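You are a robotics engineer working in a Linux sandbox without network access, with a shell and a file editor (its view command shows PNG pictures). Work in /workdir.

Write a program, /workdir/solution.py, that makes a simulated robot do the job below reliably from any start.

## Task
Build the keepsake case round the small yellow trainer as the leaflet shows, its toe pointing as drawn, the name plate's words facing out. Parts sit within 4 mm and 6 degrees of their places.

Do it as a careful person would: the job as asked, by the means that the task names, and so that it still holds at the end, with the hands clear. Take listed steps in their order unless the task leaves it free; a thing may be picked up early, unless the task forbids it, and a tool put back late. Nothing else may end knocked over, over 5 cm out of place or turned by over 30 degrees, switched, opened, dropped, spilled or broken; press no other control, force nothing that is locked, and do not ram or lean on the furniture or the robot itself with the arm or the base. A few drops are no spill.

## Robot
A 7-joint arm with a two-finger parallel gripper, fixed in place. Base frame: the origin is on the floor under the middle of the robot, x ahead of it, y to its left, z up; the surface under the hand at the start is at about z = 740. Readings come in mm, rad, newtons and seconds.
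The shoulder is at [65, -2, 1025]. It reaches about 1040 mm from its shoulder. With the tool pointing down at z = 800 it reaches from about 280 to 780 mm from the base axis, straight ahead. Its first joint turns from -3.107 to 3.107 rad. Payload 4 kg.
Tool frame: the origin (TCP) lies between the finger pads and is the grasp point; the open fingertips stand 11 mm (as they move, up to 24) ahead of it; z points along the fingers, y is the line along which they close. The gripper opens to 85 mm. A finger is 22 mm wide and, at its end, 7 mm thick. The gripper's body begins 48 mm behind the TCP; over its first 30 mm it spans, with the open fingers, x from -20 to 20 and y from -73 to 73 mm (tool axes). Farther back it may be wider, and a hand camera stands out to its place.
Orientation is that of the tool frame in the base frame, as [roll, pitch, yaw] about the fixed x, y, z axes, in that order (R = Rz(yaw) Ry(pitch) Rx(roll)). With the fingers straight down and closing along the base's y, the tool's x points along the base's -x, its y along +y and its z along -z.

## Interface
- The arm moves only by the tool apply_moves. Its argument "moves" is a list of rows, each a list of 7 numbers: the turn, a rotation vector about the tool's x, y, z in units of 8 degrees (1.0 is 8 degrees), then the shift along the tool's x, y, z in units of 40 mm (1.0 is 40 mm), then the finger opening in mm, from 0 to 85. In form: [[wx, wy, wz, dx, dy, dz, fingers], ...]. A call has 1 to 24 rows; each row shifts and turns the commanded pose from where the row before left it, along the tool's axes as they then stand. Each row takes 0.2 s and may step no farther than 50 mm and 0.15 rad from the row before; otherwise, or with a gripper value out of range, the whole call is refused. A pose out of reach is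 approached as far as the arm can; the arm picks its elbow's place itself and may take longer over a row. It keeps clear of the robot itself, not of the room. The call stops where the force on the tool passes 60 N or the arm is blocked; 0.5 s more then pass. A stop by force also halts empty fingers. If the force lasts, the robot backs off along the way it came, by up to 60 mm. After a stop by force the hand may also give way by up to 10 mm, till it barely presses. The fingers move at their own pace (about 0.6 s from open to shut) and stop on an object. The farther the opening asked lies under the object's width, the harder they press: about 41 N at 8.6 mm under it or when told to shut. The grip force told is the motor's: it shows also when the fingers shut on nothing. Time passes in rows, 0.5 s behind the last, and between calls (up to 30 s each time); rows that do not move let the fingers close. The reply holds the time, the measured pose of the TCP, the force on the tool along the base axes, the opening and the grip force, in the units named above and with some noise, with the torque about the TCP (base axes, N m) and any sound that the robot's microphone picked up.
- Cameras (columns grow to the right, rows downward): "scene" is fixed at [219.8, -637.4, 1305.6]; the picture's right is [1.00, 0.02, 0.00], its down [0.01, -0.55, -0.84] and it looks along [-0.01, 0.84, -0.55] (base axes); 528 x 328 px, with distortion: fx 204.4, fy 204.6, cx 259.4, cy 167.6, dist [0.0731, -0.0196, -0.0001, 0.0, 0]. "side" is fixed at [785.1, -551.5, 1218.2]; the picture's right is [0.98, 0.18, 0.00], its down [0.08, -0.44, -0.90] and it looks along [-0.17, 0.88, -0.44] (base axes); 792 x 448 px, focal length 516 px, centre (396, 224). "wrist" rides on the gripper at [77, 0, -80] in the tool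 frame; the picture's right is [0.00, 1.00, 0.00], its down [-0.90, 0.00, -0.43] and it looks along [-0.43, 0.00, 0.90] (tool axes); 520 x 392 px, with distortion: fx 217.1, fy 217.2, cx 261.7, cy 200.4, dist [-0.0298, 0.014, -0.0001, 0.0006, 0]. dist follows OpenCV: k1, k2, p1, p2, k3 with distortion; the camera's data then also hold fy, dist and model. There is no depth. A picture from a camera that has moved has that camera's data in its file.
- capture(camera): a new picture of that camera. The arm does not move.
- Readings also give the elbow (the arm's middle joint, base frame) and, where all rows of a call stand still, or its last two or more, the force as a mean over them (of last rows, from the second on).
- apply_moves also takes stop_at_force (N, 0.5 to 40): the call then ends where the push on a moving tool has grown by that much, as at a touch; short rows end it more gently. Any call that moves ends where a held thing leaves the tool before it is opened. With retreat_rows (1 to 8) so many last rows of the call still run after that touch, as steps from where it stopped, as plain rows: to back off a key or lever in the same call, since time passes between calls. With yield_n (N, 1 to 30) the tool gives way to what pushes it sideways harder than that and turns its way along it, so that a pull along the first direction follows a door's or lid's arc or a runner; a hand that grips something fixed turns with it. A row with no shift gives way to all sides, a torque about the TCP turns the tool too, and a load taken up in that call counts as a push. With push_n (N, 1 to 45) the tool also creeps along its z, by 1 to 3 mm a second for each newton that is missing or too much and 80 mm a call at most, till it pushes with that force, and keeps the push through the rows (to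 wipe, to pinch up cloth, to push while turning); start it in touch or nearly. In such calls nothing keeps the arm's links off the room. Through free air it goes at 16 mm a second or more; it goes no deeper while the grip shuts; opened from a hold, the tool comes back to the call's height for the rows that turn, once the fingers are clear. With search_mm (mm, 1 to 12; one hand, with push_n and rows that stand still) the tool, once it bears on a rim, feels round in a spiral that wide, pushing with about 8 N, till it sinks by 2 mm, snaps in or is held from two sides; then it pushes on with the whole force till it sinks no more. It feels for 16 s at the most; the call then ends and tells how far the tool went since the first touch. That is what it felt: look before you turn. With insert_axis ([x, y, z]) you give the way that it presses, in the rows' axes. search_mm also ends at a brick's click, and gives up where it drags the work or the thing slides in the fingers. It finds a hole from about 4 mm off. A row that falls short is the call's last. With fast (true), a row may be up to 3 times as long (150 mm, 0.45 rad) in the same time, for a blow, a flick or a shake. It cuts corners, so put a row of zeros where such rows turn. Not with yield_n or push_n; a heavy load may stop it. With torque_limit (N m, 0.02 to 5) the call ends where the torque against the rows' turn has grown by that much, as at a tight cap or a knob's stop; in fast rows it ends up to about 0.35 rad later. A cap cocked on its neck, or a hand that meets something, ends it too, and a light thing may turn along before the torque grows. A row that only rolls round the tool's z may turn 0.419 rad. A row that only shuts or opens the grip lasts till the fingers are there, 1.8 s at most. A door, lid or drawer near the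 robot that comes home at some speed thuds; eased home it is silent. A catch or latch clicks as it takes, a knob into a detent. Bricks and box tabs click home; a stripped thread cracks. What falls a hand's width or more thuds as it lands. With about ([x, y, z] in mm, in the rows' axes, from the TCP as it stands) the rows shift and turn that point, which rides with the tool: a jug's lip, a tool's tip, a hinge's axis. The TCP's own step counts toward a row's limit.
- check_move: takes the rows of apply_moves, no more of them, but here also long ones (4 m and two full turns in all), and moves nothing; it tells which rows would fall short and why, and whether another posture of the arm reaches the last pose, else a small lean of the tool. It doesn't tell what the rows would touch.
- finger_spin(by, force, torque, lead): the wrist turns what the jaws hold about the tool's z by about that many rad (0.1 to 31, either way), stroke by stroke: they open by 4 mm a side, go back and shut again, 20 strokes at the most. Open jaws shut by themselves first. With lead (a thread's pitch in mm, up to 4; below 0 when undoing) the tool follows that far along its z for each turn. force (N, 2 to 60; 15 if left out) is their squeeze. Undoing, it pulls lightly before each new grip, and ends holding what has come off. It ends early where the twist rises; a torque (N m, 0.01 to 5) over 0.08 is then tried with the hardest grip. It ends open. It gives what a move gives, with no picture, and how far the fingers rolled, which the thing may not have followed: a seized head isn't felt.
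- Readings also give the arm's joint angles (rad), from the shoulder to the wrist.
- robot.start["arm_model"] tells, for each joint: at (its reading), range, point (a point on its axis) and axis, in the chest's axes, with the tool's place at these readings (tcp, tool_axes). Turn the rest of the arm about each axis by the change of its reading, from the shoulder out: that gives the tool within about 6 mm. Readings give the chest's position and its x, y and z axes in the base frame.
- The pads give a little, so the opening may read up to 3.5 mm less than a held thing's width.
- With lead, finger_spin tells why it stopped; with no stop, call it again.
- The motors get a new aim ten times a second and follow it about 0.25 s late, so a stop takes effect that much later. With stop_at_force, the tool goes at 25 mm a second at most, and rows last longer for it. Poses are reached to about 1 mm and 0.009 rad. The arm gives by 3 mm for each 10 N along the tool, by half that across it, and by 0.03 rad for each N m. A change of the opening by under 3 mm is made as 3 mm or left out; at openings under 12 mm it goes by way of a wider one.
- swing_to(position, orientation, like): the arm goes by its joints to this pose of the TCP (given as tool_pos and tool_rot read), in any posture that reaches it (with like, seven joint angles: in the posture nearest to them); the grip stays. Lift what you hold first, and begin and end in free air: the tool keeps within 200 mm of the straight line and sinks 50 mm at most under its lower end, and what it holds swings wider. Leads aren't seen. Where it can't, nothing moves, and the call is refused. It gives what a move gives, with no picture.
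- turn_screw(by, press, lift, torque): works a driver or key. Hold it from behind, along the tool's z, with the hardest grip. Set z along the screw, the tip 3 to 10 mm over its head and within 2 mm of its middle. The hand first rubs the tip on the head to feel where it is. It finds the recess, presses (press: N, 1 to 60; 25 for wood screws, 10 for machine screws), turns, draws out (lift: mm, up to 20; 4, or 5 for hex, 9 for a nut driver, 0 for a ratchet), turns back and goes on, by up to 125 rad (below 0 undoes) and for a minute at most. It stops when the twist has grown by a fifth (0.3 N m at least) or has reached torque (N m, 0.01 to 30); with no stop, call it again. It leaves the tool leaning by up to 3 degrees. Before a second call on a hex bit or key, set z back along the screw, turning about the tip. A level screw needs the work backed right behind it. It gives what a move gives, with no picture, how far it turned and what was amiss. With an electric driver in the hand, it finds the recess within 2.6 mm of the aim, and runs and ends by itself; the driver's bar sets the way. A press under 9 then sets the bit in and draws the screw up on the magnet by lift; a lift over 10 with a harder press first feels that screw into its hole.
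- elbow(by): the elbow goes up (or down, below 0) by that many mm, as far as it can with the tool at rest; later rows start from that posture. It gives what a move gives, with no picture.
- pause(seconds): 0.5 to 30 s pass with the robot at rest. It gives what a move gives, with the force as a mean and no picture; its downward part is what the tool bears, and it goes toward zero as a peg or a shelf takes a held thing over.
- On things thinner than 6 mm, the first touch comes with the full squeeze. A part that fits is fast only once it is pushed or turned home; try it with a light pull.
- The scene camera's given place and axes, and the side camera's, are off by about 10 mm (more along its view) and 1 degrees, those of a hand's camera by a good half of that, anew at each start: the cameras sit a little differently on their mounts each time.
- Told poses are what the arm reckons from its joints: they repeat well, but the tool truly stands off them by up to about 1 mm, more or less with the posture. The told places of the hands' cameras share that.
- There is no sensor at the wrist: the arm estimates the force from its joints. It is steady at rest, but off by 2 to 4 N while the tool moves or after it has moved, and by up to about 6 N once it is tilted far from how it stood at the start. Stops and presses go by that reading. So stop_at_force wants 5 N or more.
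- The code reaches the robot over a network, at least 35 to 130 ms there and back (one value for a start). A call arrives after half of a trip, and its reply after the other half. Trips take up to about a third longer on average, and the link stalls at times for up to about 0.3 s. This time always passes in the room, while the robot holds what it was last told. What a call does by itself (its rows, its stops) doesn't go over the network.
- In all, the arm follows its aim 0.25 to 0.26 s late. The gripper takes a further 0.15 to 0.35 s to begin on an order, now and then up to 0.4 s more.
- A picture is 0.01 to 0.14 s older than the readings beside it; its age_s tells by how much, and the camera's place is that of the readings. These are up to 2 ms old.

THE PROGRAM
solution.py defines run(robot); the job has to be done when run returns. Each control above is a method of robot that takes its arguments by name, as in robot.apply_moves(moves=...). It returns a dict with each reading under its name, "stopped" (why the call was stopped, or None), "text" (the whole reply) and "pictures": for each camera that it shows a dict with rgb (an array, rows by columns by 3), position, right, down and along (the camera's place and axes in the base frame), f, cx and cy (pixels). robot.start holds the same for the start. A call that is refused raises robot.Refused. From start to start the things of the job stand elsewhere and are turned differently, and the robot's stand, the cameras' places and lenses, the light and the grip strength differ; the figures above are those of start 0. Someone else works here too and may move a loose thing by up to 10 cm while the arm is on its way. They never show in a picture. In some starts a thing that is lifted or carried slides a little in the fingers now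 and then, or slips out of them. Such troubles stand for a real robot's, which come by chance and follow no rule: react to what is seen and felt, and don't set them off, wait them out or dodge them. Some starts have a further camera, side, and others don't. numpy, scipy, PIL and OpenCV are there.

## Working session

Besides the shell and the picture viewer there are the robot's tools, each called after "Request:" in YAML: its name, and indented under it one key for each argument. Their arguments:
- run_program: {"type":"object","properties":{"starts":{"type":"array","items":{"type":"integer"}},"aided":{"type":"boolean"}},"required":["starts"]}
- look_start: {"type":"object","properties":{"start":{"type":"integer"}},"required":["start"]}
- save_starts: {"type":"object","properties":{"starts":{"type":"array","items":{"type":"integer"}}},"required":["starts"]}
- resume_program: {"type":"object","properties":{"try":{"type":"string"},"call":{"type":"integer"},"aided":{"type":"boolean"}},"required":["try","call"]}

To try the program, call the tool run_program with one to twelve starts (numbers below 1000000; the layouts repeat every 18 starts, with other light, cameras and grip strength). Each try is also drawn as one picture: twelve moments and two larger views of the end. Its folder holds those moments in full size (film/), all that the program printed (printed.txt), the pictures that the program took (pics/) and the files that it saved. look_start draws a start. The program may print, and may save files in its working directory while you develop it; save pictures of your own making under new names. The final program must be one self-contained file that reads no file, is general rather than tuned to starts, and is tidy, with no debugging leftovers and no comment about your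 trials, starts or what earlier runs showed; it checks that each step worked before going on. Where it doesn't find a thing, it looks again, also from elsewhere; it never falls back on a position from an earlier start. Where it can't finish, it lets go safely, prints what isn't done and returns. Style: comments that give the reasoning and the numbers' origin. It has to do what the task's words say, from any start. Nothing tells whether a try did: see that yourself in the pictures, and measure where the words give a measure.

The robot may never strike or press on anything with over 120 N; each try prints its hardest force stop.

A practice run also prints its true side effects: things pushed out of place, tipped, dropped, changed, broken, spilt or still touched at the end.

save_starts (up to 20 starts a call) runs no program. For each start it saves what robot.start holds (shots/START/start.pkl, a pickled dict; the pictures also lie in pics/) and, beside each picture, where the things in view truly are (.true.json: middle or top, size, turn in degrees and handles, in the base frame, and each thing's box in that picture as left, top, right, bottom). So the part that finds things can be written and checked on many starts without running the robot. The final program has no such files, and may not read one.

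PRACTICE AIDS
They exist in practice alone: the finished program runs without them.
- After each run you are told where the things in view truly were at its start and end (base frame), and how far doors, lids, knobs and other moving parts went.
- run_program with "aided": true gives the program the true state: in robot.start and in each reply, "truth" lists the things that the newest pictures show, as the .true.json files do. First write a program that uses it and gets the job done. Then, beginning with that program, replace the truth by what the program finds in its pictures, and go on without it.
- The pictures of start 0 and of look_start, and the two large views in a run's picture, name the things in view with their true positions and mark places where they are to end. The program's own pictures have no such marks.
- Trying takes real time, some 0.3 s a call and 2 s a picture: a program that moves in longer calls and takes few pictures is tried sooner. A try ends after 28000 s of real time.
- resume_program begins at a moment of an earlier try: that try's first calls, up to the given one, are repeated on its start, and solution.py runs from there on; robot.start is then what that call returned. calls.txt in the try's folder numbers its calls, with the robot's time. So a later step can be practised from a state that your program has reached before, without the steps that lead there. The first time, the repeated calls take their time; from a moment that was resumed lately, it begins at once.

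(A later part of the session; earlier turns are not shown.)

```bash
            self.checked(arm.line(aside @ self.goal(part, part.entry + 5), speed=15))
            arm.rest_a_moment()
            # The joints stop a little short of their aim, and stay so on the way down.
            aside = shift(*(arm.aim - arm.pose)[:2, 3] * 0.7) @ aside
            arm.line(aside @ self.goal(part, max(part.entry - 7, -2)), speed=8, stop_at_force=9)
            note('entry', part, nudge, self.height(part), arm.force)
            if self.height(part) < max(part.entry - 3, 2):
                if self.height(part) > 0.5:
                    arm.line(aside @ self.goal(part, -2), speed=20 if part.entry > 20 else 8, stop_at_force=10)
                note('home', part, self.height(part), arm.force)
                if self.height(part) < 2:
                    return
            self.checked(None)
        self.checked(arm.line(self.goal(part, part.entry + self.HOVER), speed=20))
        raise Trouble(f'the {part.name} does not go in')

    def draw_case_near(self, wall):
        """Slide the base by its wall, still in the hand, where some of its places are out of reach."""
        case = self.handy_case()
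        note('handy', six_of(inv(self.base.pose) @ case))
        if not np.allclose(case, self.base.pose):
            self.arm.line(case @ inv(self.base.pose) @ self.arm.aim, speed=15, stop_at_force=20)
            self.base.put(shift(*(wall.pose @ inv(wall.place))[:2, 3], FLOOR) @ turn(z=yaw_of(wall.pose)))

    def release(self, part):
        arm = self.arm
        part.put(self.base.pose @ part.place, self.base)
        arm.fingers(part.grip.width + 12)
        clear = part.shape.solids.at(part.pose).heights[1] + 25
        self.checked(arm.line(*self.column(arm.aim, self.load(), clear)[1:], speed=50))

    def verify(self, part):
        """Look that a part sits in its place."""
        yaw = yaw_of(self.base.pose)
        views = [self.look_at(self.base.pose[:3, 3], [yaw - 90, yaw + 90])]
        if not self.measure_case(views):
            self.find_again(self.base)
        fit = self.fit(part, views)
        note('placed', part, fit, six_of(inv(part.pose) @ fit.pose))

    def build(self):
        self.survey()
        for part in self.parts:
            for attempt in range(4):
                try:
                    if part is not self.held:
                        self.pick(part)
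                    self.hover(part)
                    self.insert(part)
                    if part.shape is WALL:
                        self.draw_case_near(part)
                    self.release(part)
                    self.verify(part)
                    break
                except Trouble as trouble:
                    print(f'{part.name}: {trouble}')
                    if attempt == 3:
                        raise


def run(robot):
    job = Job(robot)
    try:
        job.build()
        print('The case is built.')
    except Trouble as trouble:
        print(f'Not finished: {trouble}.')
E
cat > dev/tail.py <<'E'

# ---- development tail (never in the final program)
import pickle as _pk, time as _time
np.set_printoptions(precision=2, suppress=True, linewidth=220)
_D = dict(job=None, views=[], truth={}, seen={})
_NAMES = {'base':'oak case base','rack':'pane rack','board':'case lid board','leaflet':'leaflet','back wall':'case back wall','left post':'grooved post','right post':'grooved post','trainer':'small yellow trainer','left pane':'short pane','right pane':'short pane','long pane':'long pane','name plate':'name plate','lid':'oak case lid'}
_CENTRE = {'base':(0,-10.6,-9.5),'rack':(0,0,4.5),'board':(0,0,3.5),'leaflet':(0,96,132),'back wall':(0,0,-57.5),'left post':(0,0,-57.5),'right post':(0,0,-57.5),'trainer':(-.75,-.85,36.5),'left pane':(0,0,-50),'right pane':(0,0,-50),'long pane':(0,0,-50),'name plate':(0,0,-15),'lid':(0,0,-18)}
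def _err(thing, pose):
    L=[t for t in _D.get('last_truth') or [] if t['name']==_NAMES[thing.name]]
    if not L: return ''
    c=carry(pose,_CENTRE[thing.name]); t=min(L,key=lambda t:np.linalg.norm(c-t['centre']))
    e=(t['centre']-c)@pose[:3,:3]; per=90 if 'post' in thing.name or thing.name in('rack','board') else 180
    return ' TRUE-EST[%.1f %.1f %.1f yaw %.1f tilt %s]'%(*e,(t['yaw']-yaw_of(pose)+per/2)%per-per/2,t['tilt'])
def note(tag,*a):
    job=_D['job']; out=[]; thing=None
    for x in a:
        if isinstance(x,Thing): thing=x; out.append(x.name)
        elif isinstance(x,Fit): out.append('{sup %.2f/%.2f n%d d %s ±%s%s}'%(x.support,x.weakest,len(x.hits),np.round(x.change[:6],1),np.round(x.doubt[:6],1),_err(thing,x.pose) if thing and tag!='gripped' or thing and x is a[-1] else ''))
        elif isinstance(x,float): out.append('%.1f'%x)
        else: out.append(str(x))
    if thing is not None and tag in('in hand','gripped'): out.append('believed'+_err(thing,thing.pose))
    print('%6.1f v%d %s:'%(job.arm.reading.get('clock',0),len(_D['views'])-1,tag),*out)
class _Spy:
    def __init__(s,r): s._r=r; s.start=r.start; s.Refused=r.Refused
    def __getattr__(s,n):
        f=getattr(s._r,n)
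        def call(**k):
            r=f(**k)
            if r.get('stopped') or r.get('sound'): print('   [%s] %.1f stopped=%s sound=%s F=%s gap=%s'%(n,r.get('clock',0),r.get('stopped'),r.get('sound'),r.get('wrist_force'),r.get('finger_gap')))
            if n=='capture':
                _D['last_truth']=r.get('truth'); _D['pic']=r['pictures']
                job=_D['job']; held=job.held
                _D['views'].append(dict(pic=r['pictures'],tool=job.arm.pose,gap=job.arm.gap,truth=r.get('truth'),mount=job.mount,held=held and (held.name,held.local),things={t.name:t.pose for t in job.things if t.local is not None},clock=job.arm.reading.get('clock')))
                for t in r.get('truth') or []:
                    L=_D['seen'].setdefault(t['name'],[])
                    if not any(np.linalg.norm(np.subtract(t['centre'],u['centre']))<3 for u in L):
                        if len(L)>=(2 if t['name'] in('grooved post','short pane') else 1) and not(held and _NAMES[held.name]==t['name']): print('   TRUTH NEW',t['name'],t['centre'],t['yaw'],t['tilt'],'was',L[-1]['centre'],L[-1]['yaw'])
                        L.append(t)
            return r
        return call
_init=Bench.__init__
def _init2(self,robot): _D['job']=self; _init(self,robot)
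Bench.__init__=_init2
_run=run
def run(robot):
    t=_time.process_time()
    try: _run(_Spy(robot))
    finally:
        print('cpu %.0f'%(_time.process_time()-t)); _pk.dump(_D['views'],open('views.pkl','wb'))
E
cat > dev/mk.sh <<'E'
#!/bin/bash
cd /workdir; cat src/[a-z]_*.py dev/tail.py > solution.py; python3 -m py_compile solution.py && wc -l solution.py
E
chmod +x dev/mk.sh; dev/mk.sh
cat > dev/plan.py <<'E'
exec(open('/workdir/dev/off.py').read())
def note(*a): pass
class Fake:
    def __init__(s,k): s.start=pickle.load(open(f'/workdir/shots/{k}/start.pkl','rb'))
def setup(k):
    T=truth(k); j=Job(Fake(k)); j.base.put(T['base']); j.rack.put(T['rack']); j.board.put(T['board'])
    if 'leaflet' in T:
        L=T['leaflet']; L=L if abs(wrap(yaw_of(L)+45))<90 else L@turn(z=180); j.leaflet.put(L@shift(y=-96))
    for p in j.parts:
        if p.holder: p.put(p.holder.pose@p.home,p.holder)
    j.parts[3].put(T['shoe']); j.parts[8].put(T['lid']); return j
if __name__=='__main__':
  for k in range(18):
    j=setup(k); t=time.time(); out=[]
    for p in j.parts:
        try:
            j.plan(p); cost=j.options(p,j.base.pose)[0][0]; g=p.grip
            lean=np.degrees(np.arcsin(-g.pose[2,0])); out.append('%s c%.1f l%d'%(p.name[:7],[o[0] for o in j.options(p,j.base.pose) if o[1] is g][0],round(lean)))
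        except Trouble as e: out.append(p.name+' FAIL'); p.place=p.places[0]
        p.put(j.base.pose@p.place,j.base)
        if p.shape is WALL:
            c=j.handy_case(); d=six_of(inv(j.base.pose)@c); out.append('MOVE %.0f mm %.0f deg'%(np.linalg.norm(d[:2]),d[5])); j.base.put(c)
    print(k,'%.1fs'%(time.time()-t),' | '.join(out))
E
python3 dev/plan.py
```

```text
1243 solution.py
0 0.3s back wa c3.5 l0 | MOVE 0 mm -4 deg | left po c1.6 l-10 | right p c0.2 l0 | trainer c1.8 l-10 | left pa c7.0 l20 | right p c0.3 l0 | long pa c0.1 l0 | name pl c0.5 l0 | lid c1.8 l-20
1 0.5s back wa c0.1 l0 | MOVE 0 mm -0 deg | left po c0.1 l0 | right p c0.4 l0 | trainer c0.5 l0 | left pa c0.3 l0 | right p c0.3 l0 | long pa c0.0 l0 | name pl c0.5 l0 | lid c1.2 l-10
2 0.2s back wa c0.1 l0 | MOVE 0 mm 0 deg | left po c0.3 l0 | right p c7.8 l-10 | trainer c1.9 l-10 | left pa c0.2 l0 | right p c7.4 l-30 | long pa c0.1 l0 | name pl c0.5 l0 | lid c3.9 l-30
3 0.4s back wa c3.4 l0 | MOVE 0 mm 8 deg | left po c3.0 l-10 | right p c0.3 l0 | trainer c3.9 l-10 | left pa c8.8 l-40 | right p c0.2 l0 | long pa c0.1 l0 | name pl c0.4 l0 | lid c3.1 l-40
4 0.9s back wa c0.1 l0 | MOVE 15 mm 12 deg | left po c0.3 l0 | right p c6.6 l-10 | trainer c1.7 l-10 | left pa c0.3 l0 | right p c8.7 l-40 | long pa c0.1 l0 | name pl c0.5 l0 | lid c1.8 l-20
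5 0.3s back wa c0.4 l0 | MOVE 0 mm -0 deg | left po c0.6 l0 | right p c0.4 l0 | trainer c0.3 l0 | left pa c0.1 l0 | right p c0.4 l0 | long pa c0.3 l0 | name pl c2.4 l5 | lid c2.1 l-10
6 0.3s back wa c0.1 l0 | MOVE 0 mm 0 deg | left po c0.3 l0 | right p c1.4 l0 | trainer c0.4 l0 | left pa c0.2 l0 | right p c1.3 l-10 | long pa c0.1 l0 | name pl c0.6 l0 | lid c1.8 l-20
7 0.4s back wa c3.6 l0 | MOVE 10 mm 4 deg | left po c1.5 l-10 | right p c0.2 l0 | trainer c2.0 l0 | left pa c8.7 l-40 | right p c0.2 l0 | long pa c0.1 l0 | name pl c0.4 l0 | lid c1.8 l-20
8 0.4s back wa c0.1 l0 | MOVE 15 mm 4 deg | left po c0.4 l0 | right p c6.2 l0 | trainer c4.5 l-10 | left pa c0.2 l0 | right p c1.2 l-10 | long pa c0.2 l0 | name pl c1.8 l5 | lid c4.7 l-50
9 0.4s back wa c2.8 l0 | MOVE 0 mm 0 deg | left po c0.4 l0 | right p c0.2 l0 | trainer c0.5 l0 | left pa c0.3 l0 | right p c0.3 l0 | long pa c0.1 l0 | name pl c0.5 l0 | lid c1.1 l-10
10 0.4s back wa c3.1 l0 | MOVE 0 mm 0 deg | left po c0.4 l0 | right p c0.2 l0 | trainer c0.5 l0 | left pa c0.9 l0 | right p c0.3 l0 | long pa c0.1 l0 | name pl c0.5 l0 | lid c2.3 l-30
11 0.4s back wa c0.1 l0 | MOVE 0 mm 0 deg | left po c0.2 l0 | right p c0.5 l0 | trainer c0.5 l0 | left pa c1.1 l0 | right p c0.4 l0 | long pa c0.1 l0 | name pl c0.5 l0 | lid c0.3 l0
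12 0.3s back wa c0.1 l0 | MOVE 0 mm 0 deg | left po c0.3 l0 | right p c0.5 l0 | trainer c0.5 l0 | left pa c0.3 l0 | right p c0.3 l0 | long pa c0.1 l0 | name pl c0.5 l0 | lid c1.8 l-20
13 0.3s back wa c1.5 l-10 | MOVE 0 mm 0 deg | left po c0.6 l0 | right p c0.2 l0 | trainer c0.4 l0 | left pa c0.2 l0 | right p c0.6 l0 | long pa c0.4 l0 | name pl c0.1 l0 | lid c2.4 l-20
14 0.4s back wa c0.1 l0 | MOVE 0 mm -0 deg | left po c0.3 l0 | right p c0.5 l0 | trainer c0.4 l0 | left pa c0.3 l0 | right p c0.3 l0 | long pa c0.1 l0 | name pl c0.5 l0 | lid c1.1 l-10
15 0.3s back wa c2.7 l0 | MOVE 0 mm 0 deg | left po c0.4 l0 | right p c0.2 l0 | trainer c0.6 l0 | left pa c0.3 l0 | right p c0.2 l0 | long pa c0.1 l0 | name pl c0.4 l0 | lid c0.5 l0
16 0.3s back wa c0.4 l0 | MOVE 0 mm 0 deg | left po c0.7 l0 | right p c0.3 l0 | trainer c0.5 l0 | left pa c0.2 l0 | right p c0.1 l0 | long pa c0.2 l0 | name pl c0.3 l0 | lid c2.6 l-30
17 0.4s back wa c2.5 l0 | MOVE 0 mm -0 deg | left po c0.6 l0 | right p c0.2 l0 | trainer c0.5 l0 | left pa c0.3 l0 | right p c0.3 l0 | long pa c0.1 l0 | name pl c0.4 l0 | lid c1.1 l-10
```

```bash
cd /workdir && wc -l src/*.py dev/tail.py; ls src
```

```text
  143 src/a_geom.py
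  130 src/b_arm.py
   57 src/c_see.py
   76 src/d_search.py
  130 src/e_fit.py
  217 src/f_things.py
  211 src/g_bench.py
  230 src/h_job.py
   49 dev/tail.py
 1243 total
a_geom.py
b_arm.py
c_see.py
d_search.py
e_fit.py
f_things.py
g_bench.py
h_job.py
```

Request:
run_program:
  starts: [1]
  aided: true

```text
start 1: the program ran to its end; ended at 560 s after 297 calls; force stops 0; side effects: none; picture: runs/012_start1/film.png
truly, at the start (base frame, mm): oak case base middle [448.0, 219.0, 750.0], turned 22.0 degrees; case back wall middle [228.0, 447.0, 809.0], turned 49.0 degrees; grooved post middle [543.0, -5.0, 809.0], turned -37.0 degrees; grooved post middle [591.0, -41.0, 809.0], turned -37.0 degrees; small yellow trainer middle [646.0, 81.0, 785.0], turned 53.0 degrees; short pane middle [286.0, 303.0, 799.0], turned 49.0 degrees; short pane middle [378.0, 408.0, 799.0], turned 49.0 degrees; long pane middle [279.0, 402.0, 799.0], turned 49.0 degrees; name plate middle [535.0, -65.0, 764.0], turned -37.0 degrees; oak case lid middle [805.0, -52.0, 767.0], turned 11.0 degrees; pane rack middle [281.0, 400.0, 753.0], turned -41.0 degrees; leaflet middle [665.0, 410.0, 873.0], turned -47.0 degrees; case lid board middle [672.0, -8.0, 752.0], turned -37.0 degrees
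truly, at the end (base frame, mm): oak case base middle [448.0, 219.0, 750.0], turned 22.0 degrees; case back wall middle [425.0, 275.0, 805.0], turned 22.0 degrees; grooved post middle [358.0, 139.0, 805.0], turned 22.0 degrees; grooved post middle [568.0, 224.0, 805.0], turned 112.0 degrees; small yellow trainer middle [444.0, 229.0, 797.0], turned 22.0 degrees; short pane middle [339.0, 187.0, 810.0], turned 112.0 degrees; short pane middle [549.0, 272.0, 810.0], turned 112.0 degrees; long pane middle [463.0, 182.0, 810.0], turned 22.0 degrees; name plate middle [473.0, 158.0, 767.0], turned 22.0 degrees; oak case lid middle [445.0, 228.0, 870.0], turned 22.0 degrees; leaflet middle [665.0, 410.0, 873.0], turned -47.0 degrees; pane rack middle [281.0, 400.0, 753.0], turned -41.0 degrees; case lid board middle [672.0, -8.0, 752.0], turned -37.0 degrees
 ±[0.5 0.2 0.6 0.2 0.4 0.2] TRUE-EST[-0.0 -0.5 -2.3 yaw 0.2 tilt 0]} believed TRUE-EST[-0.0 0.1 -0.7 yaw -0.0 tilt 0]
 478.2 v46 case: base {sup 0.97/0.90 n86 d [ 0.7 -0.5  0.2  0.   0.  -0.1] ±[0.1 0.1 0.1 0.  0.  0.1] TRUE-EST[-0.3 0.3 -0.7 yaw 0.1 tilt 0]}
 482.9 v46 entry: name plate (0, 0) 1.8 [ 0.2 -0.8 -0.2]
 483.9 v46 home: name plate 0.7 [ 0.2 -1.   4.6]
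   TRUTH NEW name plate [473.0, 158.0, 767.0] 22.0 0 was [472.0, 158.0, 787.0] 22.0
 491.2 v47 case: base {sup 0.90/0.84 n121 d [-0.1  0.7  0.   0.   0.   0.2] ±[0.1 0.1 0.2 0.  0.  0.1] TRUE-EST[-0.2 -0.4 -0.5 yaw -0.1 tilt 0]}
 491.2 v47 placed: name plate {sup 0.99/0.97 n67 d [ 0.3 -0.1  0.1  1.1  0.  -0.2] ±[0.2 0.6 0.3 1.1 0.  0.3] TRUE-EST[-0.3 -0.3 -0.1 yaw 0.2 tilt 0]} [ 0.29 -0.65  0.14  1.08  0.   -0.23]
 496.5 v48 located: lid {sup 0.89/0.82 n118 d [ 5.5 -0.9 -2.5 -1.4  2.  -1.2] ±[0.2 0.1 0.4 0.3 0.2 0.1] TRUE-EST[0.5 -0.2 0.4 yaw 0.3 tilt 0]}
 496.5 v48 plan: lid 1.8 [ -2.2    0.     6.46 179.32   0.    15.69]
 507.1 v49 before the grip: lid {sup 0.86/0.56 n251 d [ 0.1 -0.3 -0.2  0.5 -0.3  0.2] ±[0.1 0.1 0.2 0.1 0.1 0.1] TRUE-EST[0.6 0.2 0.5 yaw 0.1 tilt 0]} {sup 0.88/0.40 n116 d [ 0.1 -0.1 -0.5 -0.1 -0.3  0.1] ±[0.1 0.1 0.3 0.1 0.2 0.1] TRUE-EST[0.6 0.3 1.1 yaw 0.0 tilt 0]}
 513.3 v50 gripped: lid [ 0.   -0.   -0.23 -0.    0.12  0.  ] {sup 0.66/0.21 n56 d [-0.1  0.2  0.5 -0.2  0.2 -0.1] ±[0.2 0.1 0.2 0.1 0.2 0.1] TRUE-EST[0.5 0.5 1.0 yaw -0.1 tilt 0]} believed TRUE-EST[0.5 0.2 0.5 yaw -0.1 tilt 0]
 527.6 v51 in hand: lid {sup 0.69/0.15 n55 d [ 0.1  0.1  0.2 -0.   0.2  0.1] ±[0.2 0.1 0.2 0.1 0.2 0.2] TRUE-EST[-0.4 -0.1 0.3 yaw 0.3 tilt 1]} believed TRUE-EST[-0.2 -0.3 0.0 yaw 0.2 tilt 1]
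 527.6 v51 case: base {sup 0.00/0.00 n0 d [0. 0. 0. 0. 0. 0.] ±[1.5 1.5 0.4 0.  0.  0.5] TRUE-EST[-0.2 -0.4 -0.5 yaw -0.1 tilt 0]}
 532.3 v51 entry: lid (0, 0) 2.8 [-0.2 -1.3 -1.8]
 533.7 v51 home: lid -0.4 [-1.7 -0.7  2.8]
   TRUTH NEW oak case lid [445.0, 228.0, 870.0] 22.0 0 was [444.0, 229.0, 892.0] 22.0
 544.3 v52 case: base {sup 0.00/0.00 n0 d [0. 0. 0. 0. 0. 0.] ±[1.5 1.5 0.4 0.  0.  0.5] TRUE-EST[-0.2 -0.4 -0.5 yaw -0.1 tilt 0]}
 559.6 v54 found again: base {sup 0.90/0.90 n20 d [ 0.  -0.1  0.   0.   0.   0. ] ±[1.5 0.2 0.4 0.  0.  0.2] TRUE-EST[14.2 0.1 -0.5 yaw -0.1 tilt 0]}
 559.6 v54 placed: lid {sup 0.44/0.06 n130 d [ 6.4 -0.5  0.9 -0.1 -5.7 -0.2] ±[0.1 0.1 0.1 0.2 0.1 0.1] TRUE-EST[10.1 -0.6 -1.8 yaw 0.1 tilt 0]} [ 2.86 -0.36  0.67 -0.14 -5.67 -0.22]
The case is built.
cpu 35
```

```bash
cd /workdir; cat runs/012_start1/printed.txt | cut -c1-330
```

```text
  20.1 v3 survey: {'base': (array([455., 229.,  22.]), 0.88), 'rack': (array([291., 404.,  47.]), 0.91), 'board': (array([681.,  -9., -37.]), 0.92), 'leaflet': (array([607., 347., -48.]), 0.97), 'trainer': (array([660.,  74.,  54.]), 0.91), 'lid': (array([811., -56.,   9.]), 1.0)}
  61.7 v7 calibrated: base {sup 0.97/0.95 n1403 d [0. 0. 0. 0. 0. 0.] ±[0. 0. 0. 0. 0. 0.] TRUE-EST[0.2 -0.0 -0.5 yaw -0.0 tilt 0]} [-6.15  4.37  3.07 -0.55  0.11 -0.56]
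  61.7 v7 settled: rack {sup 1.00/1.00 n250 d [-0.  0. -0.  0.  0.  0.] ±[0.1 0.1 0.1 0.  0.  0.1] TRUE-EST[-0.2 -0.7 -0.3 yaw 0.4 tilt 0]}
  61.7 v7 settled: board {sup 0.98/0.96 n199 d [ 0. -0. -0.  0.  0.  0.] ±[0.2 0.1 0.2 0.  0.  0.1] TRUE-EST[-0.0 -0.3 -0.4 yaw -0.2 tilt 0]}
  61.7 v7 settled: leaflet {sup 0.00/0.00 n0 d [0. 0. 0. 0. 0. 0.] ±[3. 3. 0. 0. 0. 1.] TRUE-EST[6.7 -0.7 1.0 yaw 0.0 tilt 0]}
  61.7 v7 settled: trainer {sup 0.85/0.82 n470 d [-0.   0.   0.1  0.   0.   0. ] ±[0.1 0.2 0.2 0.  0.  0.2] TRUE-EST[-0.1 -0.7 -0.7 yaw -0.2 tilt 0]}
  61.7 v7 settled: lid {sup 0.86/0.59 n310 d [ 0.  0.  0.  0. -0. -0.] ±[0.4 0.2 0.4 0.2 0.1 0.1] TRUE-EST[6.7 -0.7 -2.1 yaw -0.9 tilt 0]}
  81.6 v8 located: back wall {sup 0.95/0.92 n235 d [ 0.3 -0.1  0.9  0.   0.  -0.1] ±[0.1 0.  0.1 0.  0.  0. ] TRUE-EST[-0.3 0.3 -1.2 yaw 0.5 tilt 0]}
  81.6 v8 plan: back wall 0.9 [  0.     0.   -12.03 180.     0.     0.  ]
  92.1 v9 before the grip: back wall {sup 0.89/0.83 n446 d [-0.1 -0.1  0.   0.   0.   0. ] ±[0.1 0.  0.1 0.  0.  0. ] TRUE-EST[-0.2 0.3 -1.2 yaw 0.4 tilt 0]} {sup 0.86/0.84 n216 d [-0.4 -0.1  0.1  0.   0.   0.1] ±[0.1 0.  0.2 0.  0.  0. ] TRUE-EST[0.2 0.4 -1.3 yaw 0.4 tilt 0]}
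  98.9 v10 gripped: back wall [ 0.19  0.    0.31 -0.    0.11 -0.  ] {sup 0.81/0.80 n63 d [-1.2  0.2  0.4  0.1  0.7 -0.1] ±[0.6 0.1 1.1 0.1 0.4 0.1] TRUE-EST[0.7 0.3 0.2 yaw 0.3 tilt 0]} believed TRUE-EST[-0.1 0.1 -0.2 yaw 0.4 tilt 0]
 112.5 v11 in hand: back wall {sup 0.84/0.75 n61 d [-0.7  0.2 -0.   0.1  0.2 -0. ] ±[0.6 0.1 1.1 0.1 0.4 0.1] TRUE-EST[0.9 -0.1 -0.1 yaw -0.0 tilt 0]} believed TRUE-EST[0.3 -0.3 -0.1 yaw -0.0 tilt 0]
 112.5 v11 case: base {sup 0.97/0.96 n103 d [-0.2 -0.2  0.6  0.   0.   0. ] ±[0.1 0.1 0.2 0.  0.  0.1] TRUE-EST[0.4 0.2 -1.1 yaw -0.0 tilt 0]}
 117.3 v11 entry: back wall (0, 0) 6.6 [-0.9  0.1 -0.4]
 119.1 v11 home: back wall 0.5 [-2.1 -2.8  2.3]
 119.1 v11 handy: [-0.  0.  0.  0.  0. -0.]
   TRUTH NEW case back wall [425.0, 275.0, 805.0] 22.0 0 was [425.0, 275.0, 830.0] 22.0
 131.6 v12 case: base {sup 0.96/0.95 n184 d [0.1 0.4 0.3 0.  0.  0. ] ±[0.1 0.1 0.2 0.  0.  0.1] TRUE-EST[0.3 -0.2 -0.8 yaw -0.0 tilt 0]}
 131.6 v12 placed: back wall {sup 0.90/0.88 n322 d [ 0.4 -0.3  1.   0.   0.  -0. ] ±[0.1 0.  0.1 0.  0.  0. ] TRUE-EST[-0.4 0.1 -0.5 yaw 0.0 tilt 0]} [ 0.4  -0.34  1.05  0.    0.   -0.03]
 135.3 v13 located: left post {sup 0.94/0.82 n66 d [-0.4  0.1  0.3  0.   0.  -0.1] ±[0.1 0.1 0.4 0.  0.  0.6] TRUE-EST[0.3 -0.3 -0.7 yaw -0.1 tilt 0]}
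 135.3 v13 plan: left post 0.9 [  0.     0.    -9.58 180.     0.     0.  ]
 144.8 v14 before the grip: left post {sup 0.93/0.89 n216 d [-0.1  0.2  1.   0.   0.  -0.6] ±[0.1 0.  0.2 0.  0.  0.3] TRUE-EST[0.4 -0.5 -1.7 yaw 0.5 tilt 0]} {sup 0.94/0.91 n157 d [-0.   0.   0.1  0.   0.  -0.3] ±[0.2 0.1 0.4 0.  0.  0.4] TRUE-EST[0.4 -0.5 -1.8 yaw 0.8 tilt 0]}
 151.3 v15 gripped: left post [-0.07  0.   -0.43 -0.    0.11  0.  ] {sup 0.91/0.67 n105 d [ 0.4 -0.  -0.   0.1  0.   0.1] ±[0.4 0.1 0.5 0.1 0.2 0.3] TRUE-EST[-0.1 -0.6 -0.8 yaw 0.5 tilt 0]} believed TRUE-EST[0.4 -0.6 -0.7 yaw 0.4 tilt 0]
 165.1 v16 in hand: left post {sup 0.96/0.77 n106 d [ 0.6 -0.  -0.2  0.1  0.   0.1] ±[0.4 0.1 0.4 0.1 0.2 0.3] TRUE-EST[-0.3 -0.5 -1.1 yaw 0.3 tilt 0]} believed TRUE-EST[0.3 -0.4 -0.9 yaw 0.2 tilt 0]
 165.1 v16 case: base {sup 1.00/1.00 n88 d [ 0.2 -0.1  0.   0.   0.  -0.1] ±[0.1 0.1 0.2 0.  0.  0.1] TRUE-EST[0.1 -0.1 -0.5 yaw 0.0 tilt 0]}
 169.8 v16 entry: left post (0, 0) 6.5 [ 0.1 -1.5 -0.3]
   [apply_moves] 171.8 stopped=stopped in row 5: the force on the tool changed by as much as was asked; the commanded pose now lies on the row's line, as far along as the tool got sound=None F=[0.4, -2.0, 1.1] gap=17.9
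 171.8 v16 home: left post 1.3 [ 0.4 -2.   1.1]
   TRUTH NEW grooved post [358.0, 140.0, 804.0] 22.0 0 was [358.0, 140.0, 829.0] 22.0
 182.2 v17 case: base {sup 0.96/0.95 n168 d [ 0.1 -0.   0.1  0.   0.   0. ] ±[0.1 0.1 0.2 0.  0.  0.1] TRUE-EST[-0.1 -0.1 -0.6 yaw 0.0 tilt 0]}
 182.2 v17 placed: left post {sup 0.94/0.92 n152 d [-0.4 -0.3  0.3  0.   0.   0.4] ±[0.3 0.2 0.4 0.  0.  0.6] TRUE-EST[0.3 -0.0 -0.8 yaw -0.4 tilt 0]} [-0.36 -0.25  0.32  0.    0.    0.38]
 186.1 v18 located: right post {sup 0.78/0.68 n65 d [-0.5  0.1  0.2  0.   0.  -0.4] ±[0.1 0.1 0.4 0.  0.  0.7] TRUE-EST[0.5 -0.4 -0.6 yaw 0.3 tilt 0]}
 186.1 v18 plan: right post 1.2 [  0.     0.    -9.58 180.     0.     0.  ]
 195.6 v19 before the grip: right post {sup 0.89/0.82 n219 d [-0.1  0.1  0.9  0.   0.  -0.7] ±[0.1 0.  0.2 0.  0.  0.4] TRUE-EST[0.5 -0.5 -1.5 yaw 1.0 tilt 0]} {sup 0.96/0.82 n157 d [ 0.2  0.   0.5  0.   0.  -0.1] ±[0.2 0.1 0.4 0.  0.  0.4] TRUE-EST[0.3 -0.5 -2.0 yaw 1.1 tilt 0]}
 202.1 v20 gripped: right post [ 0.5  -0.   -0.32 -0.    0.11  0.  ] {sup 0.96/0.83 n104 d [ 0.2 -0.  -0.4  0.1  0.   0.1] ±[0.4 0.1 0.5 0.1 0.2 0.3] TRUE-EST[0.3 -0.5 -0.9 yaw 1.0 tilt 0]} believed TRUE-EST[0.5 -0.4 -0.5 yaw 0.9 tilt 0]
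 220.4 v21 in hand: right post {sup 0.95/0.77 n106 d [ 0.  -0.  -0.3  0.1  0.1  0.1] ±[0.4 0.1 0.5 0.1 0.2 0.3] TRUE-EST[-0.3 0.4 -1.0 yaw 1.1 tilt 0]} believed TRUE-EST[-0.2 0.5 -0.7 yaw 1.0 tilt 0]
 220.4 v21 case: base {sup 1.00/1.00 n138 d [-0.1 -0.1  0.1  0.   0.  -0. ] ±[0.1 0.1 0.1 0.  0.  0.1] TRUE-EST[0.0 0.1 -0.6 yaw 0.1 tilt 0]}
 225.2 v21 entry: right post (0, 0) 6.8 [0.2 0.5 0.4]
 226.8 v21 home: right post 1.0 [-0.6 -1.3  3.6]
   TRUTH NEW grooved post [567.0, 224.0, 804.0] 113.0 0 was [567.0, 224.0, 829.0] 113.0
 233.7 v22 case: base {sup 0.99/0.98 n152 d [-0.   0.2  0.3  0.   0.   0. ] ±[0.1 0.1 0.2 0.  0.  0.1] TRUE-EST[0.0 -0.1 -0.8 yaw 0.1 tilt 0]}
 233.7 v22 placed: right post {sup 0.99/0.99 n152 d [-0.6 -0.4  0.5  0.   0.   0.4] ±[0.2 0.3 0.4 0.  0.  0.5] TRUE-EST[0.1 1.1 -1.0 yaw 0.7 tilt 0]} [-0.62 -0.36  0.5   0.    0.    0.39]
 242.5 v23 located: trainer {sup 0.93/0.91 n105 d [ 0.  -0.3  0.1  0.   0.  -0.2] ±[0.2 0.1 0.3 0.  0.  0.2] TRUE-EST[-0.1 -0.4 -0.8 yaw -0.0 tilt 0]}
 242.5 v23 plan: trainer 1.3 [ -74.93   -0.     67.82  123.66 -123.66   -7.56]
 249.1 v24 before the grip: trainer {sup 0.86/0.86 n205 d [ 0.2 -0.1 -0.1  0.   0.   0.1] ±[0.1 0.1 0.2 0.  0.  0.1] TRUE-EST[-0.4 -0.3 -0.7 yaw -0.1 tilt 0]} {sup 0.83/0.80 n100 d [ 0.4  0.  -0.4  0.   0.   0.1] ±[0.1 0.1 0.2 0.  0.  0.1] TRUE-EST[-0.7 -0.3 -0.3 yaw -0.2 tilt 0]}
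 255.8 v25 gripped: trainer [ 0.12 -0.   -0.01 -0.    0.13 -0.  ] {sup 0.48/0.12 n89 d [-2.8  0.7  5.3 -0.6  1.3  0.3] ±[0.3 0.1 0.4 0.2 0.2 0.2] TRUE-EST[1.4 -2.5 5.0 yaw 0.1 tilt 0]} believed TRUE-EST[-0.0 -0.1 -0.8 yaw -0.0 tilt 0]
 270.8 v26 in hand: trainer {sup 0.37/0.12 n90 d [-0.8  0.8  3.6  0.   1.9  0.5] ±[0.4 0.2 0.4 0.2 0.2 0.2] TRUE-EST[1.6 -0.4 3.2 yaw 0.0 tilt 0]} believed TRUE-EST[0.3 -0.4 -0.2 yaw -0.2 tilt 0]
 270.8 v26 case: base {sup 0.97/0.97 n89 d [-0.1  0.1  0.2  0.   0.   0.1] ±[0.1 0.1 0.2 0.  0.  0.1] TRUE-EST[0.1 -0.3 -0.7 yaw -0.0 tilt 0]}
 274.9 v26 entry: trainer (0, 0) -0.3 [ 0.2 -1.4  5.3]
 274.9 v26 home: trainer -0.3 [ 0.2 -1.4  5.3]
   TRUTH NEW small yellow trainer [444.0, 229.0, 797.0] 22.0 0 was [444.0, 229.0, 809.0] 22.0
 290.8 v27 case: base {sup 0.99/0.98 n141 d [-0.1 -0.   0.2  0.   0.   0. ] ±[0.1 0.1 0.2 0.  0.  0.1] TRUE-EST[0.2 -0.3 -0.7 yaw -0.0 tilt 0]}
 290.8 v27 placed: trainer {sup 0.66/0.58 n104 d [0.3 0.8 0.4 0.  0.  0.7] ±[0.2 0.1 0.3 0.  0.  0.2] TRUE-EST[-0.1 -0.7 -0.9 yaw -0.7 tilt 0]} [0.31 0.79 0.4  0.   0.   0.66]
 293.8 v28 located: left pane {sup 0.86/0.75 n74 d [-0.3 -0.   0.1 -2.3  0.   0.1] ±[0.2 0.2 0.3 0.1 0.  0.1] TRUE-EST[0.7 -0.6 0.1 yaw 0.3 tilt 2]}
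 293.8 v28 plan: left pane 1.2 [  0.     0.   -12.02 180.     0.     0.  ]
 304.0 v29 before the grip: left pane {sup 0.88/0.58 n179 d [ 0.4 -0.2 -0.1 -0.1  0.  -0.2] ±[0.2 0.1 0.3 0.1 0.  0.1] TRUE-EST[0.3 -0.4 0.2 yaw 0.5 tilt 2]} {sup 0.91/0.88 n104 d [ 0.1 -0.1  0.1 -0.   0.  -0. ] ±[0.2 0.1 0.3 0.1 0.  0.1] TRUE-EST[0.2 -0.4 0.1 yaw 0.5 tilt 2]}
 310.4 v30 gripped: left pane [ 0.26  0.   -0.22 -0.    0.23  0.  ] {sup 0.95/0.92 n62 d [ 0.3  0.  -0.4 -0.  -0.4  0.1] ±[0.4 0.2 1.4 0.1 0.2 0.1] TRUE-EST[0.1 -0.3 -0.3 yaw 0.4 tilt 0]} believed TRUE-EST[0.2 -0.4 0.2 yaw 0.3 tilt 0]
 323.1 v31 in hand: left pane {sup 0.82/0.72 n62 d [ 1.2  0.   0.7 -0.   1.5 -0.1] ±[0.5 0.1 1.4 0.1 0.3 0.1] TRUE-EST[-1.6 0.3 0.8 yaw 0.1 tilt 0]} believed TRUE-EST[0.3 0.3 0.1 yaw 0.2 tilt 0]
 323.1 v31 case: base {sup 0.95/0.93 n130 d [-0.2  0.5  0.6  0.   0.  -0.1] ±[0.1 0.1 0.2 0.  0.  0.1] TRUE-EST[0.3 -0.7 -1.1 yaw 0.1 tilt 0]}
 327.8 v31 entry: left pane (0, 0) 95.1 [-1.5 -0.5 -0.2]
 334.1 v31 home: left pane -0.1 [-0.3 -0.8  5.9]
   TRUTH NEW short pane [339.0, 187.0, 810.0] 112.0 0 was [339.0, 187.0, 924.0] 112.0
 341.9 v32 case: base {sup 0.96/0.96 n141 d [ 0.3 -0.4  0.   0.   0.   0.1] ±[0.1 0.1 0.2 0.  0.  0.1] TRUE-EST[0.0 -0.4 -0.5 yaw 0.0 tilt 0]}
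 341.9 v32 placed: left pane {sup 0.54/0.54 n48 d [-0.   1.   0.   0.6  0.   0.1] ±[2.  0.3 0.3 0.2 0.  0.2] TRUE-EST[0.1 -0.5 -0.0 yaw -0.0 tilt 0]} [-0.    0.06  0.04  0.56  0.    0.06]
 345.0 v33 located: right pane {sup 0.77/0.53 n74 d [ 0.7 -0.   0.  -2.3  0.  -0.2] ±[0.2 0.3 0.3 0.2 0.  0.1] TRUE-EST[-0.8 -0.2 0.2 yaw 0.6 tilt 2]}
 345.0 v33 plan: right pane 1.1 [  0.     0.   -12.02 180.     0.     0.  ]
 355.0 v34 before the grip: right pane {sup 0.86/0.42 n178 d [-0.1 -0.3 -0.1 -0.1  0.   0. ] ±[0.2 0.1 0.3 0.1 0.  0.1] TRUE-EST[-0.7 0.1 0.3 yaw 0.6 tilt 2]} {sup 0.95/0.94 n105 d [-0.6 -0.   0.1  0.   0.   0. ] ±[0.2 0.1 0.3 0.1 0.  0.1] TRUE-EST[-0.1 0.2 0.2 yaw 0.5 tilt 2]}
 361.5 v35 gripped: right pane [-0.26 -0.    0.67 -0.    0.11 -0.  ] {sup 0.79/0.72 n61 d [ 0.3 -0.1  0.6  0.  -0.7  0.1] ±[0.5 0.2 1.4 0.1 0.3 0.2] TRUE-EST[-0.1 -0.1 0.8 yaw -0.3 tilt 0]} believed TRUE-EST[-0.1 0.0 0.3 yaw -0.4 tilt 0]
 374.2 v36 in hand: right pane {sup 0.79/0.72 n62 d [-0.2  0.1 -0.  -0.  -0.2  0.1] ±[0.5 0.1 1.4 0.1 0.4 0.1] TRUE-EST[0.1 0.2 -0.1 yaw 0.2 tilt 0]} believed TRUE-EST[-0.2 0.1 -0.1 yaw 0.1 tilt 0]
 374.2 v36 case: base {sup 0.95/0.93 n117 d [-0.1 -0.4 -0.   0.   0.  -0.3] ±[0.1 0.1 0.3 0.  0.  0.1] TRUE-EST[0.2 0.1 -0.5 yaw 0.3 tilt 0]}
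 379.0 v36 entry: right pane (0, 0) 95.2 [ 0.8 -1.6 -0.3]
 385.2 v36 home: right pane -0.5 [-0.5 -1.2  4. ]
   TRUTH NEW short pane [550.0, 270.0, 810.0] 112.0 0 was [549.0, 271.0, 924.0] 112.0
 393.1 v37 case: base {sup 0.96/0.96 n141 d [-0.1  0.2  0.   0.   0.   0.4] ±[0.1 0.1 0.2 0.  0.  0.1] TRUE-EST[0.2 -0.2 -0.5 yaw -0.1 tilt 0]}
 393.1 v37 placed: right pane {sup 0.65/0.65 n48 d [-0.  -0.9  0.  -0.1  0.  -0.1] ±[2.  0.2 0.3 0.1 0.  0.2] TRUE-EST[-1.8 -0.0 -0.0 yaw 0.0 tilt 0]} [-0.   -0.75  0.03 -0.08 -0.   -0.08]
 396.5 v38 located: long pane {sup 0.89/0.81 n72 d [ 0.   0.1  0.1 -2.3  0.   0. ] ±[0.2 0.2 0.2 0.1 0.  0. ] TRUE-EST[-0.1 -0.0 0.1 yaw 0.4 tilt 2]}
 396.5 v38 plan: long pane 1.1 [  0.     0.   -12.02 180.     0.     0.  ]
 406.9 v39 before the grip: long pane {sup 0.82/0.80 n162 d [ 0.1 -0.7 -0.  -0.3  0.  -0.2] ±[0.2 0.1 0.2 0.1 0.  0. ] TRUE-EST[-0.2 0.4 0.1 yaw 0.6 tilt 2]} {sup 0.92/0.90 n90 d [ 0.5 -0.1 -0.  -0.   0.   0. ] ±[1.5 0.1 0.3 0.1 0.  0. ] TRUE-EST[-0.7 0.6 0.1 yaw 0.5 tilt 2]}
 413.6 v40 gripped: long pane [-0.31  0.    0.18 -0.   -0.   -0.  ] {sup 0.97/0.95 n29 d [ 0.3 -0.2  1.7  0.2 -0.3  0.2] ±[1.6 0.2 1.5 0.1 1.1 0.1] TRUE-EST[-0.5 -0.5 1.8 yaw -0.2 tilt 0]} believed TRUE-EST[-0.3 -0.2 0.1 yaw -0.4 tilt 0]
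 423.8 v41 in hand: long pane {sup 0.93/0.93 n29 d [ 0.8  0.1  1.1  0.  -0.5  0.1] ±[1.6 0.2 1.5 0.1 1.  0.1] TRUE-EST[-0.8 -0.5 1.0 yaw -0.1 tilt 0]} believed TRUE-EST[-0.1 -0.6 -0.0 yaw -0.2 tilt 0]
 423.8 v41 case: base {sup 0.94/0.94 n119 d [ 0.1 -0.1 -0.   0.   0.  -0. ] ±[0.1 0.1 0.3 0.  0.  0.1] TRUE-EST[0.1 -0.1 -0.5 yaw -0.0 tilt 0]}
 428.5 v41 entry: long pane (0, 0) 95.1 [ 0.  -0.7  0. ]
 434.8 v41 home: long pane -0.2 [ 0.  -1.3  7.4]
   TRUTH NEW long pane [463.0, 183.0, 810.0] 22.0 0 was [463.0, 182.0, 924.0] 22.0
 446.0 v42 case: base {sup 0.96/0.94 n141 d [-0.3  0.1  0.3  0.   0.   0. ] ±[0.1 0.1 0.2 0.  0.  0.1] TRUE-EST[0.4 -0.2 -0.8 yaw -0.0 tilt 0]}
 446.0 v42 placed: long pane {sup 0.62/0.62 n42 d [-0.  -0.4  0.  -0.2  0.   0.1] ±[2.  0.3 0.3 0.2 0.  0.1] TRUE-EST[0.8 0.4 -0.0 yaw -0.2 tilt 0]} [-0.   -0.03  0.01 -0.23 -0.    0.14]
 449.8 v43 located: name plate {sup 0.92/0.83 n66 d [-0.6  0.1  0.  -0.1  0.   0.2] ±[0.2 0.2 0.3 0.5 0.  0.3] TRUE-EST[0.1 -0.2 0.0 yaw -0.3 tilt 0]}
 449.8 v43 plan: name plate 3.0 [ -0.     0.     1.52 127.28 127.28   0.  ]
 459.1 v44 before the grip: name plate {sup 0.92/0.71 n131 d [ 0.  -0.   0.7 -0.   0.   0. ] ±[0.1 0.2 0.2 0.4 0.  0.2] TRUE-EST[0.1 -0.1 -0.7 yaw -0.4 tilt 0]} {sup 0.91/0.90 n65 d [ 0.  -0.3  0.2 -0.6  0.  -0.1] ±[0.1 0.2 0.2 0.5 0.  0.2] TRUE-EST[0.1 0.0 -0.9 yaw -0.3 tilt 0]}
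 464.6 v45 gripped: name plate [-0.03 -0.   -0.31 -0.   -0.   -0.  ] {sup 0.89/0.89 n54 d [ 0.6 -0.  -1.4 -0.2 -1.4  0.2] ±[0.5 0.2 0.6 0.2 0.4 0.2] TRUE-EST[0.1 -0.5 -2.1 yaw -0.1 tilt 0]} believed TRUE-EST[0.0 -0.1 -0.7 yaw -0.3 tilt 0]
 478.2 v46 in hand: name plate {sup 0.98/0.98 n54 d [ 0.9 -0.1 -1.6 -0.2 -1.4  0.2] ±[0.5 0.2 0.6 0.2 0.4 0.2] TRUE-EST[-0.0 -0.5 -2.3 yaw 0.2 tilt 0]} believed TRUE-EST[-0.0 0.1 -0.7 yaw -0.0 tilt 0]
 478.2 v46 case: base {sup 0.97/0.90 n86 d [ 0.7 -0.5  0.2  0.   0.  -0.1] ±[0.1 0.1 0.1 0.  0.  0.1] TRUE-EST[-0.3 0.3 -0.7 yaw 0.1 tilt 0]}
 482.9 v46 entry: name plate (0, 0) 1.8 [ 0.2 -0.8 -0.2]
 483.9 v46 home: name plate 0.7 [ 0.2 -1.   4.6]
   TRUTH NEW name plate [473.0, 158.0, 767.0] 22.0 0 was [472.0, 158.0, 787.0] 22.0
 491.2 v47 case: base {sup 0.90/0.84 n121 d [-0.1  0.7  0.   0.   0.   0.2] ±[0.1 0.1 0.2 0.  0.  0.1] TRUE-EST[-0.2 -0.4 -0.5 yaw -0.1 tilt 0]}
 491.2 v47 placed: name plate {sup 0.99/0.97 n67 d [ 0.3 -0.1  0.1  1.1  0.  -0.2] ±[0.2 0.6 0.3 1.1 0.  0.3] TRUE-EST[-0.3 -0.3 -0.1 yaw 0.2 tilt 0]} [ 0.29 -0.65  0.14  1.08  0.   -0.23]
 496.5 v48 located: lid {sup 0.89/0.82 n118 d [ 5.5 -0.9 -2.5 -1.4  2.  -1.2] ±[0.2 0.1 0.4 0.3 0.2 0.1] TRUE-EST[0.5 -0.2 0.4 yaw 0.3 tilt 0]}
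 496.5 v48 plan: lid 1.8 [ -2.2    0.     6.46 179.32   0.    15.69]
 507.1 v49 before the grip: lid {sup 0.86/0.56 n251 d [ 0.1 -0.3 -0.2  0.5 -0.3  0.2] ±[0.1 0.1 0.2 0.1 0.1 0.1] TRUE-EST[0.6 0.2 0.5 yaw 0.1 tilt 0]} {sup 0.88/0.40 n116 d [ 0.1 -0.1 -0.5 -0.1 -0.3  0.1] ±[0.1 0.1 0.3 0.1 0.2 0.1] TRUE-EST[0.6 0.3 1.1 yaw 0.0 tilt 0]}
 513.3 v50 gripped: lid [ 0.   -0.   -0.23 -0.    0.12  0.  ] {sup 0.66/0.21 n56 d [-0.1  0.2  0.5 -0.2  0.2 -0.1] ±[0.2 0.1 0.2 0.1 0.2 0.1] TRUE-EST[0.5 0.5 1.0 yaw -0.1 tilt 0]} believed TRUE-EST[0.5 0.2 0.5 yaw -0.1 tilt 0]
 527.6 v51 in hand: lid {sup 0.69/0.15 n55 d [ 0.1  0.1  0.2 -0.   0.2  0.1] ±[0.2 0.1 0.2 0.1 0.2 0.2] TRUE-EST[-0.4 -0.1 0.3 yaw 0.3 tilt 1]} believed TRUE-EST[-0.2 -0.3 0.0 yaw 0.2 tilt 1]
 527.6 v51 case: base {sup 0.00/0.00 n0 d [0. 0. 0. 0. 0. 0.] ±[1.5 1.5 0.4 0.  0.  0.5] TRUE-EST[-0.2 -0.4 -0.5 yaw -0.1 tilt 0]}
 532.3 v51 entry: lid (0, 0) 2.8 [-0.2 -1.3 -1.8]
 533.7 v51 home: lid -0.4 [-1.7 -0.7  2.8]
   TRUTH NEW oak case lid [445.0, 228.0, 870.0] 22.0 0 was [444.0, 229.0, 892.0] 22.0
 544.3 v52 case: base {sup 0.00/0.00 n0 d [0. 0. 0. 0. 0. 0.] ±[1.5 1.5 0.4 0.  0.  0.5] TRUE-EST[-0.2 -0.4 -0.5 yaw -0.1 tilt 0]}
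 559.6 v54 found again: base {sup 0.90/0.90 n20 d [ 0.  -0.1  0.   0.   0.   0. ] ±[1.5 0.2 0.4 0.  0.  0.2] TRUE-EST[14.2 0.1 -0.5 yaw -0.1 tilt 0]}
 559.6 v54 placed: lid {sup 0.44/0.06 n130 d [ 6.4 -0.5  0.9 -0.1 -5.7 -0.2] ±[0.1 0.1 0.1 0.2 0.1 0.1] TRUE-EST[10.1 -0.6 -1.8 yaw 0.1 tilt 0]} [ 2.86 -0.36  0.67 -0.14 -5.67 -0.22]
The case is built.
cpu 35
```

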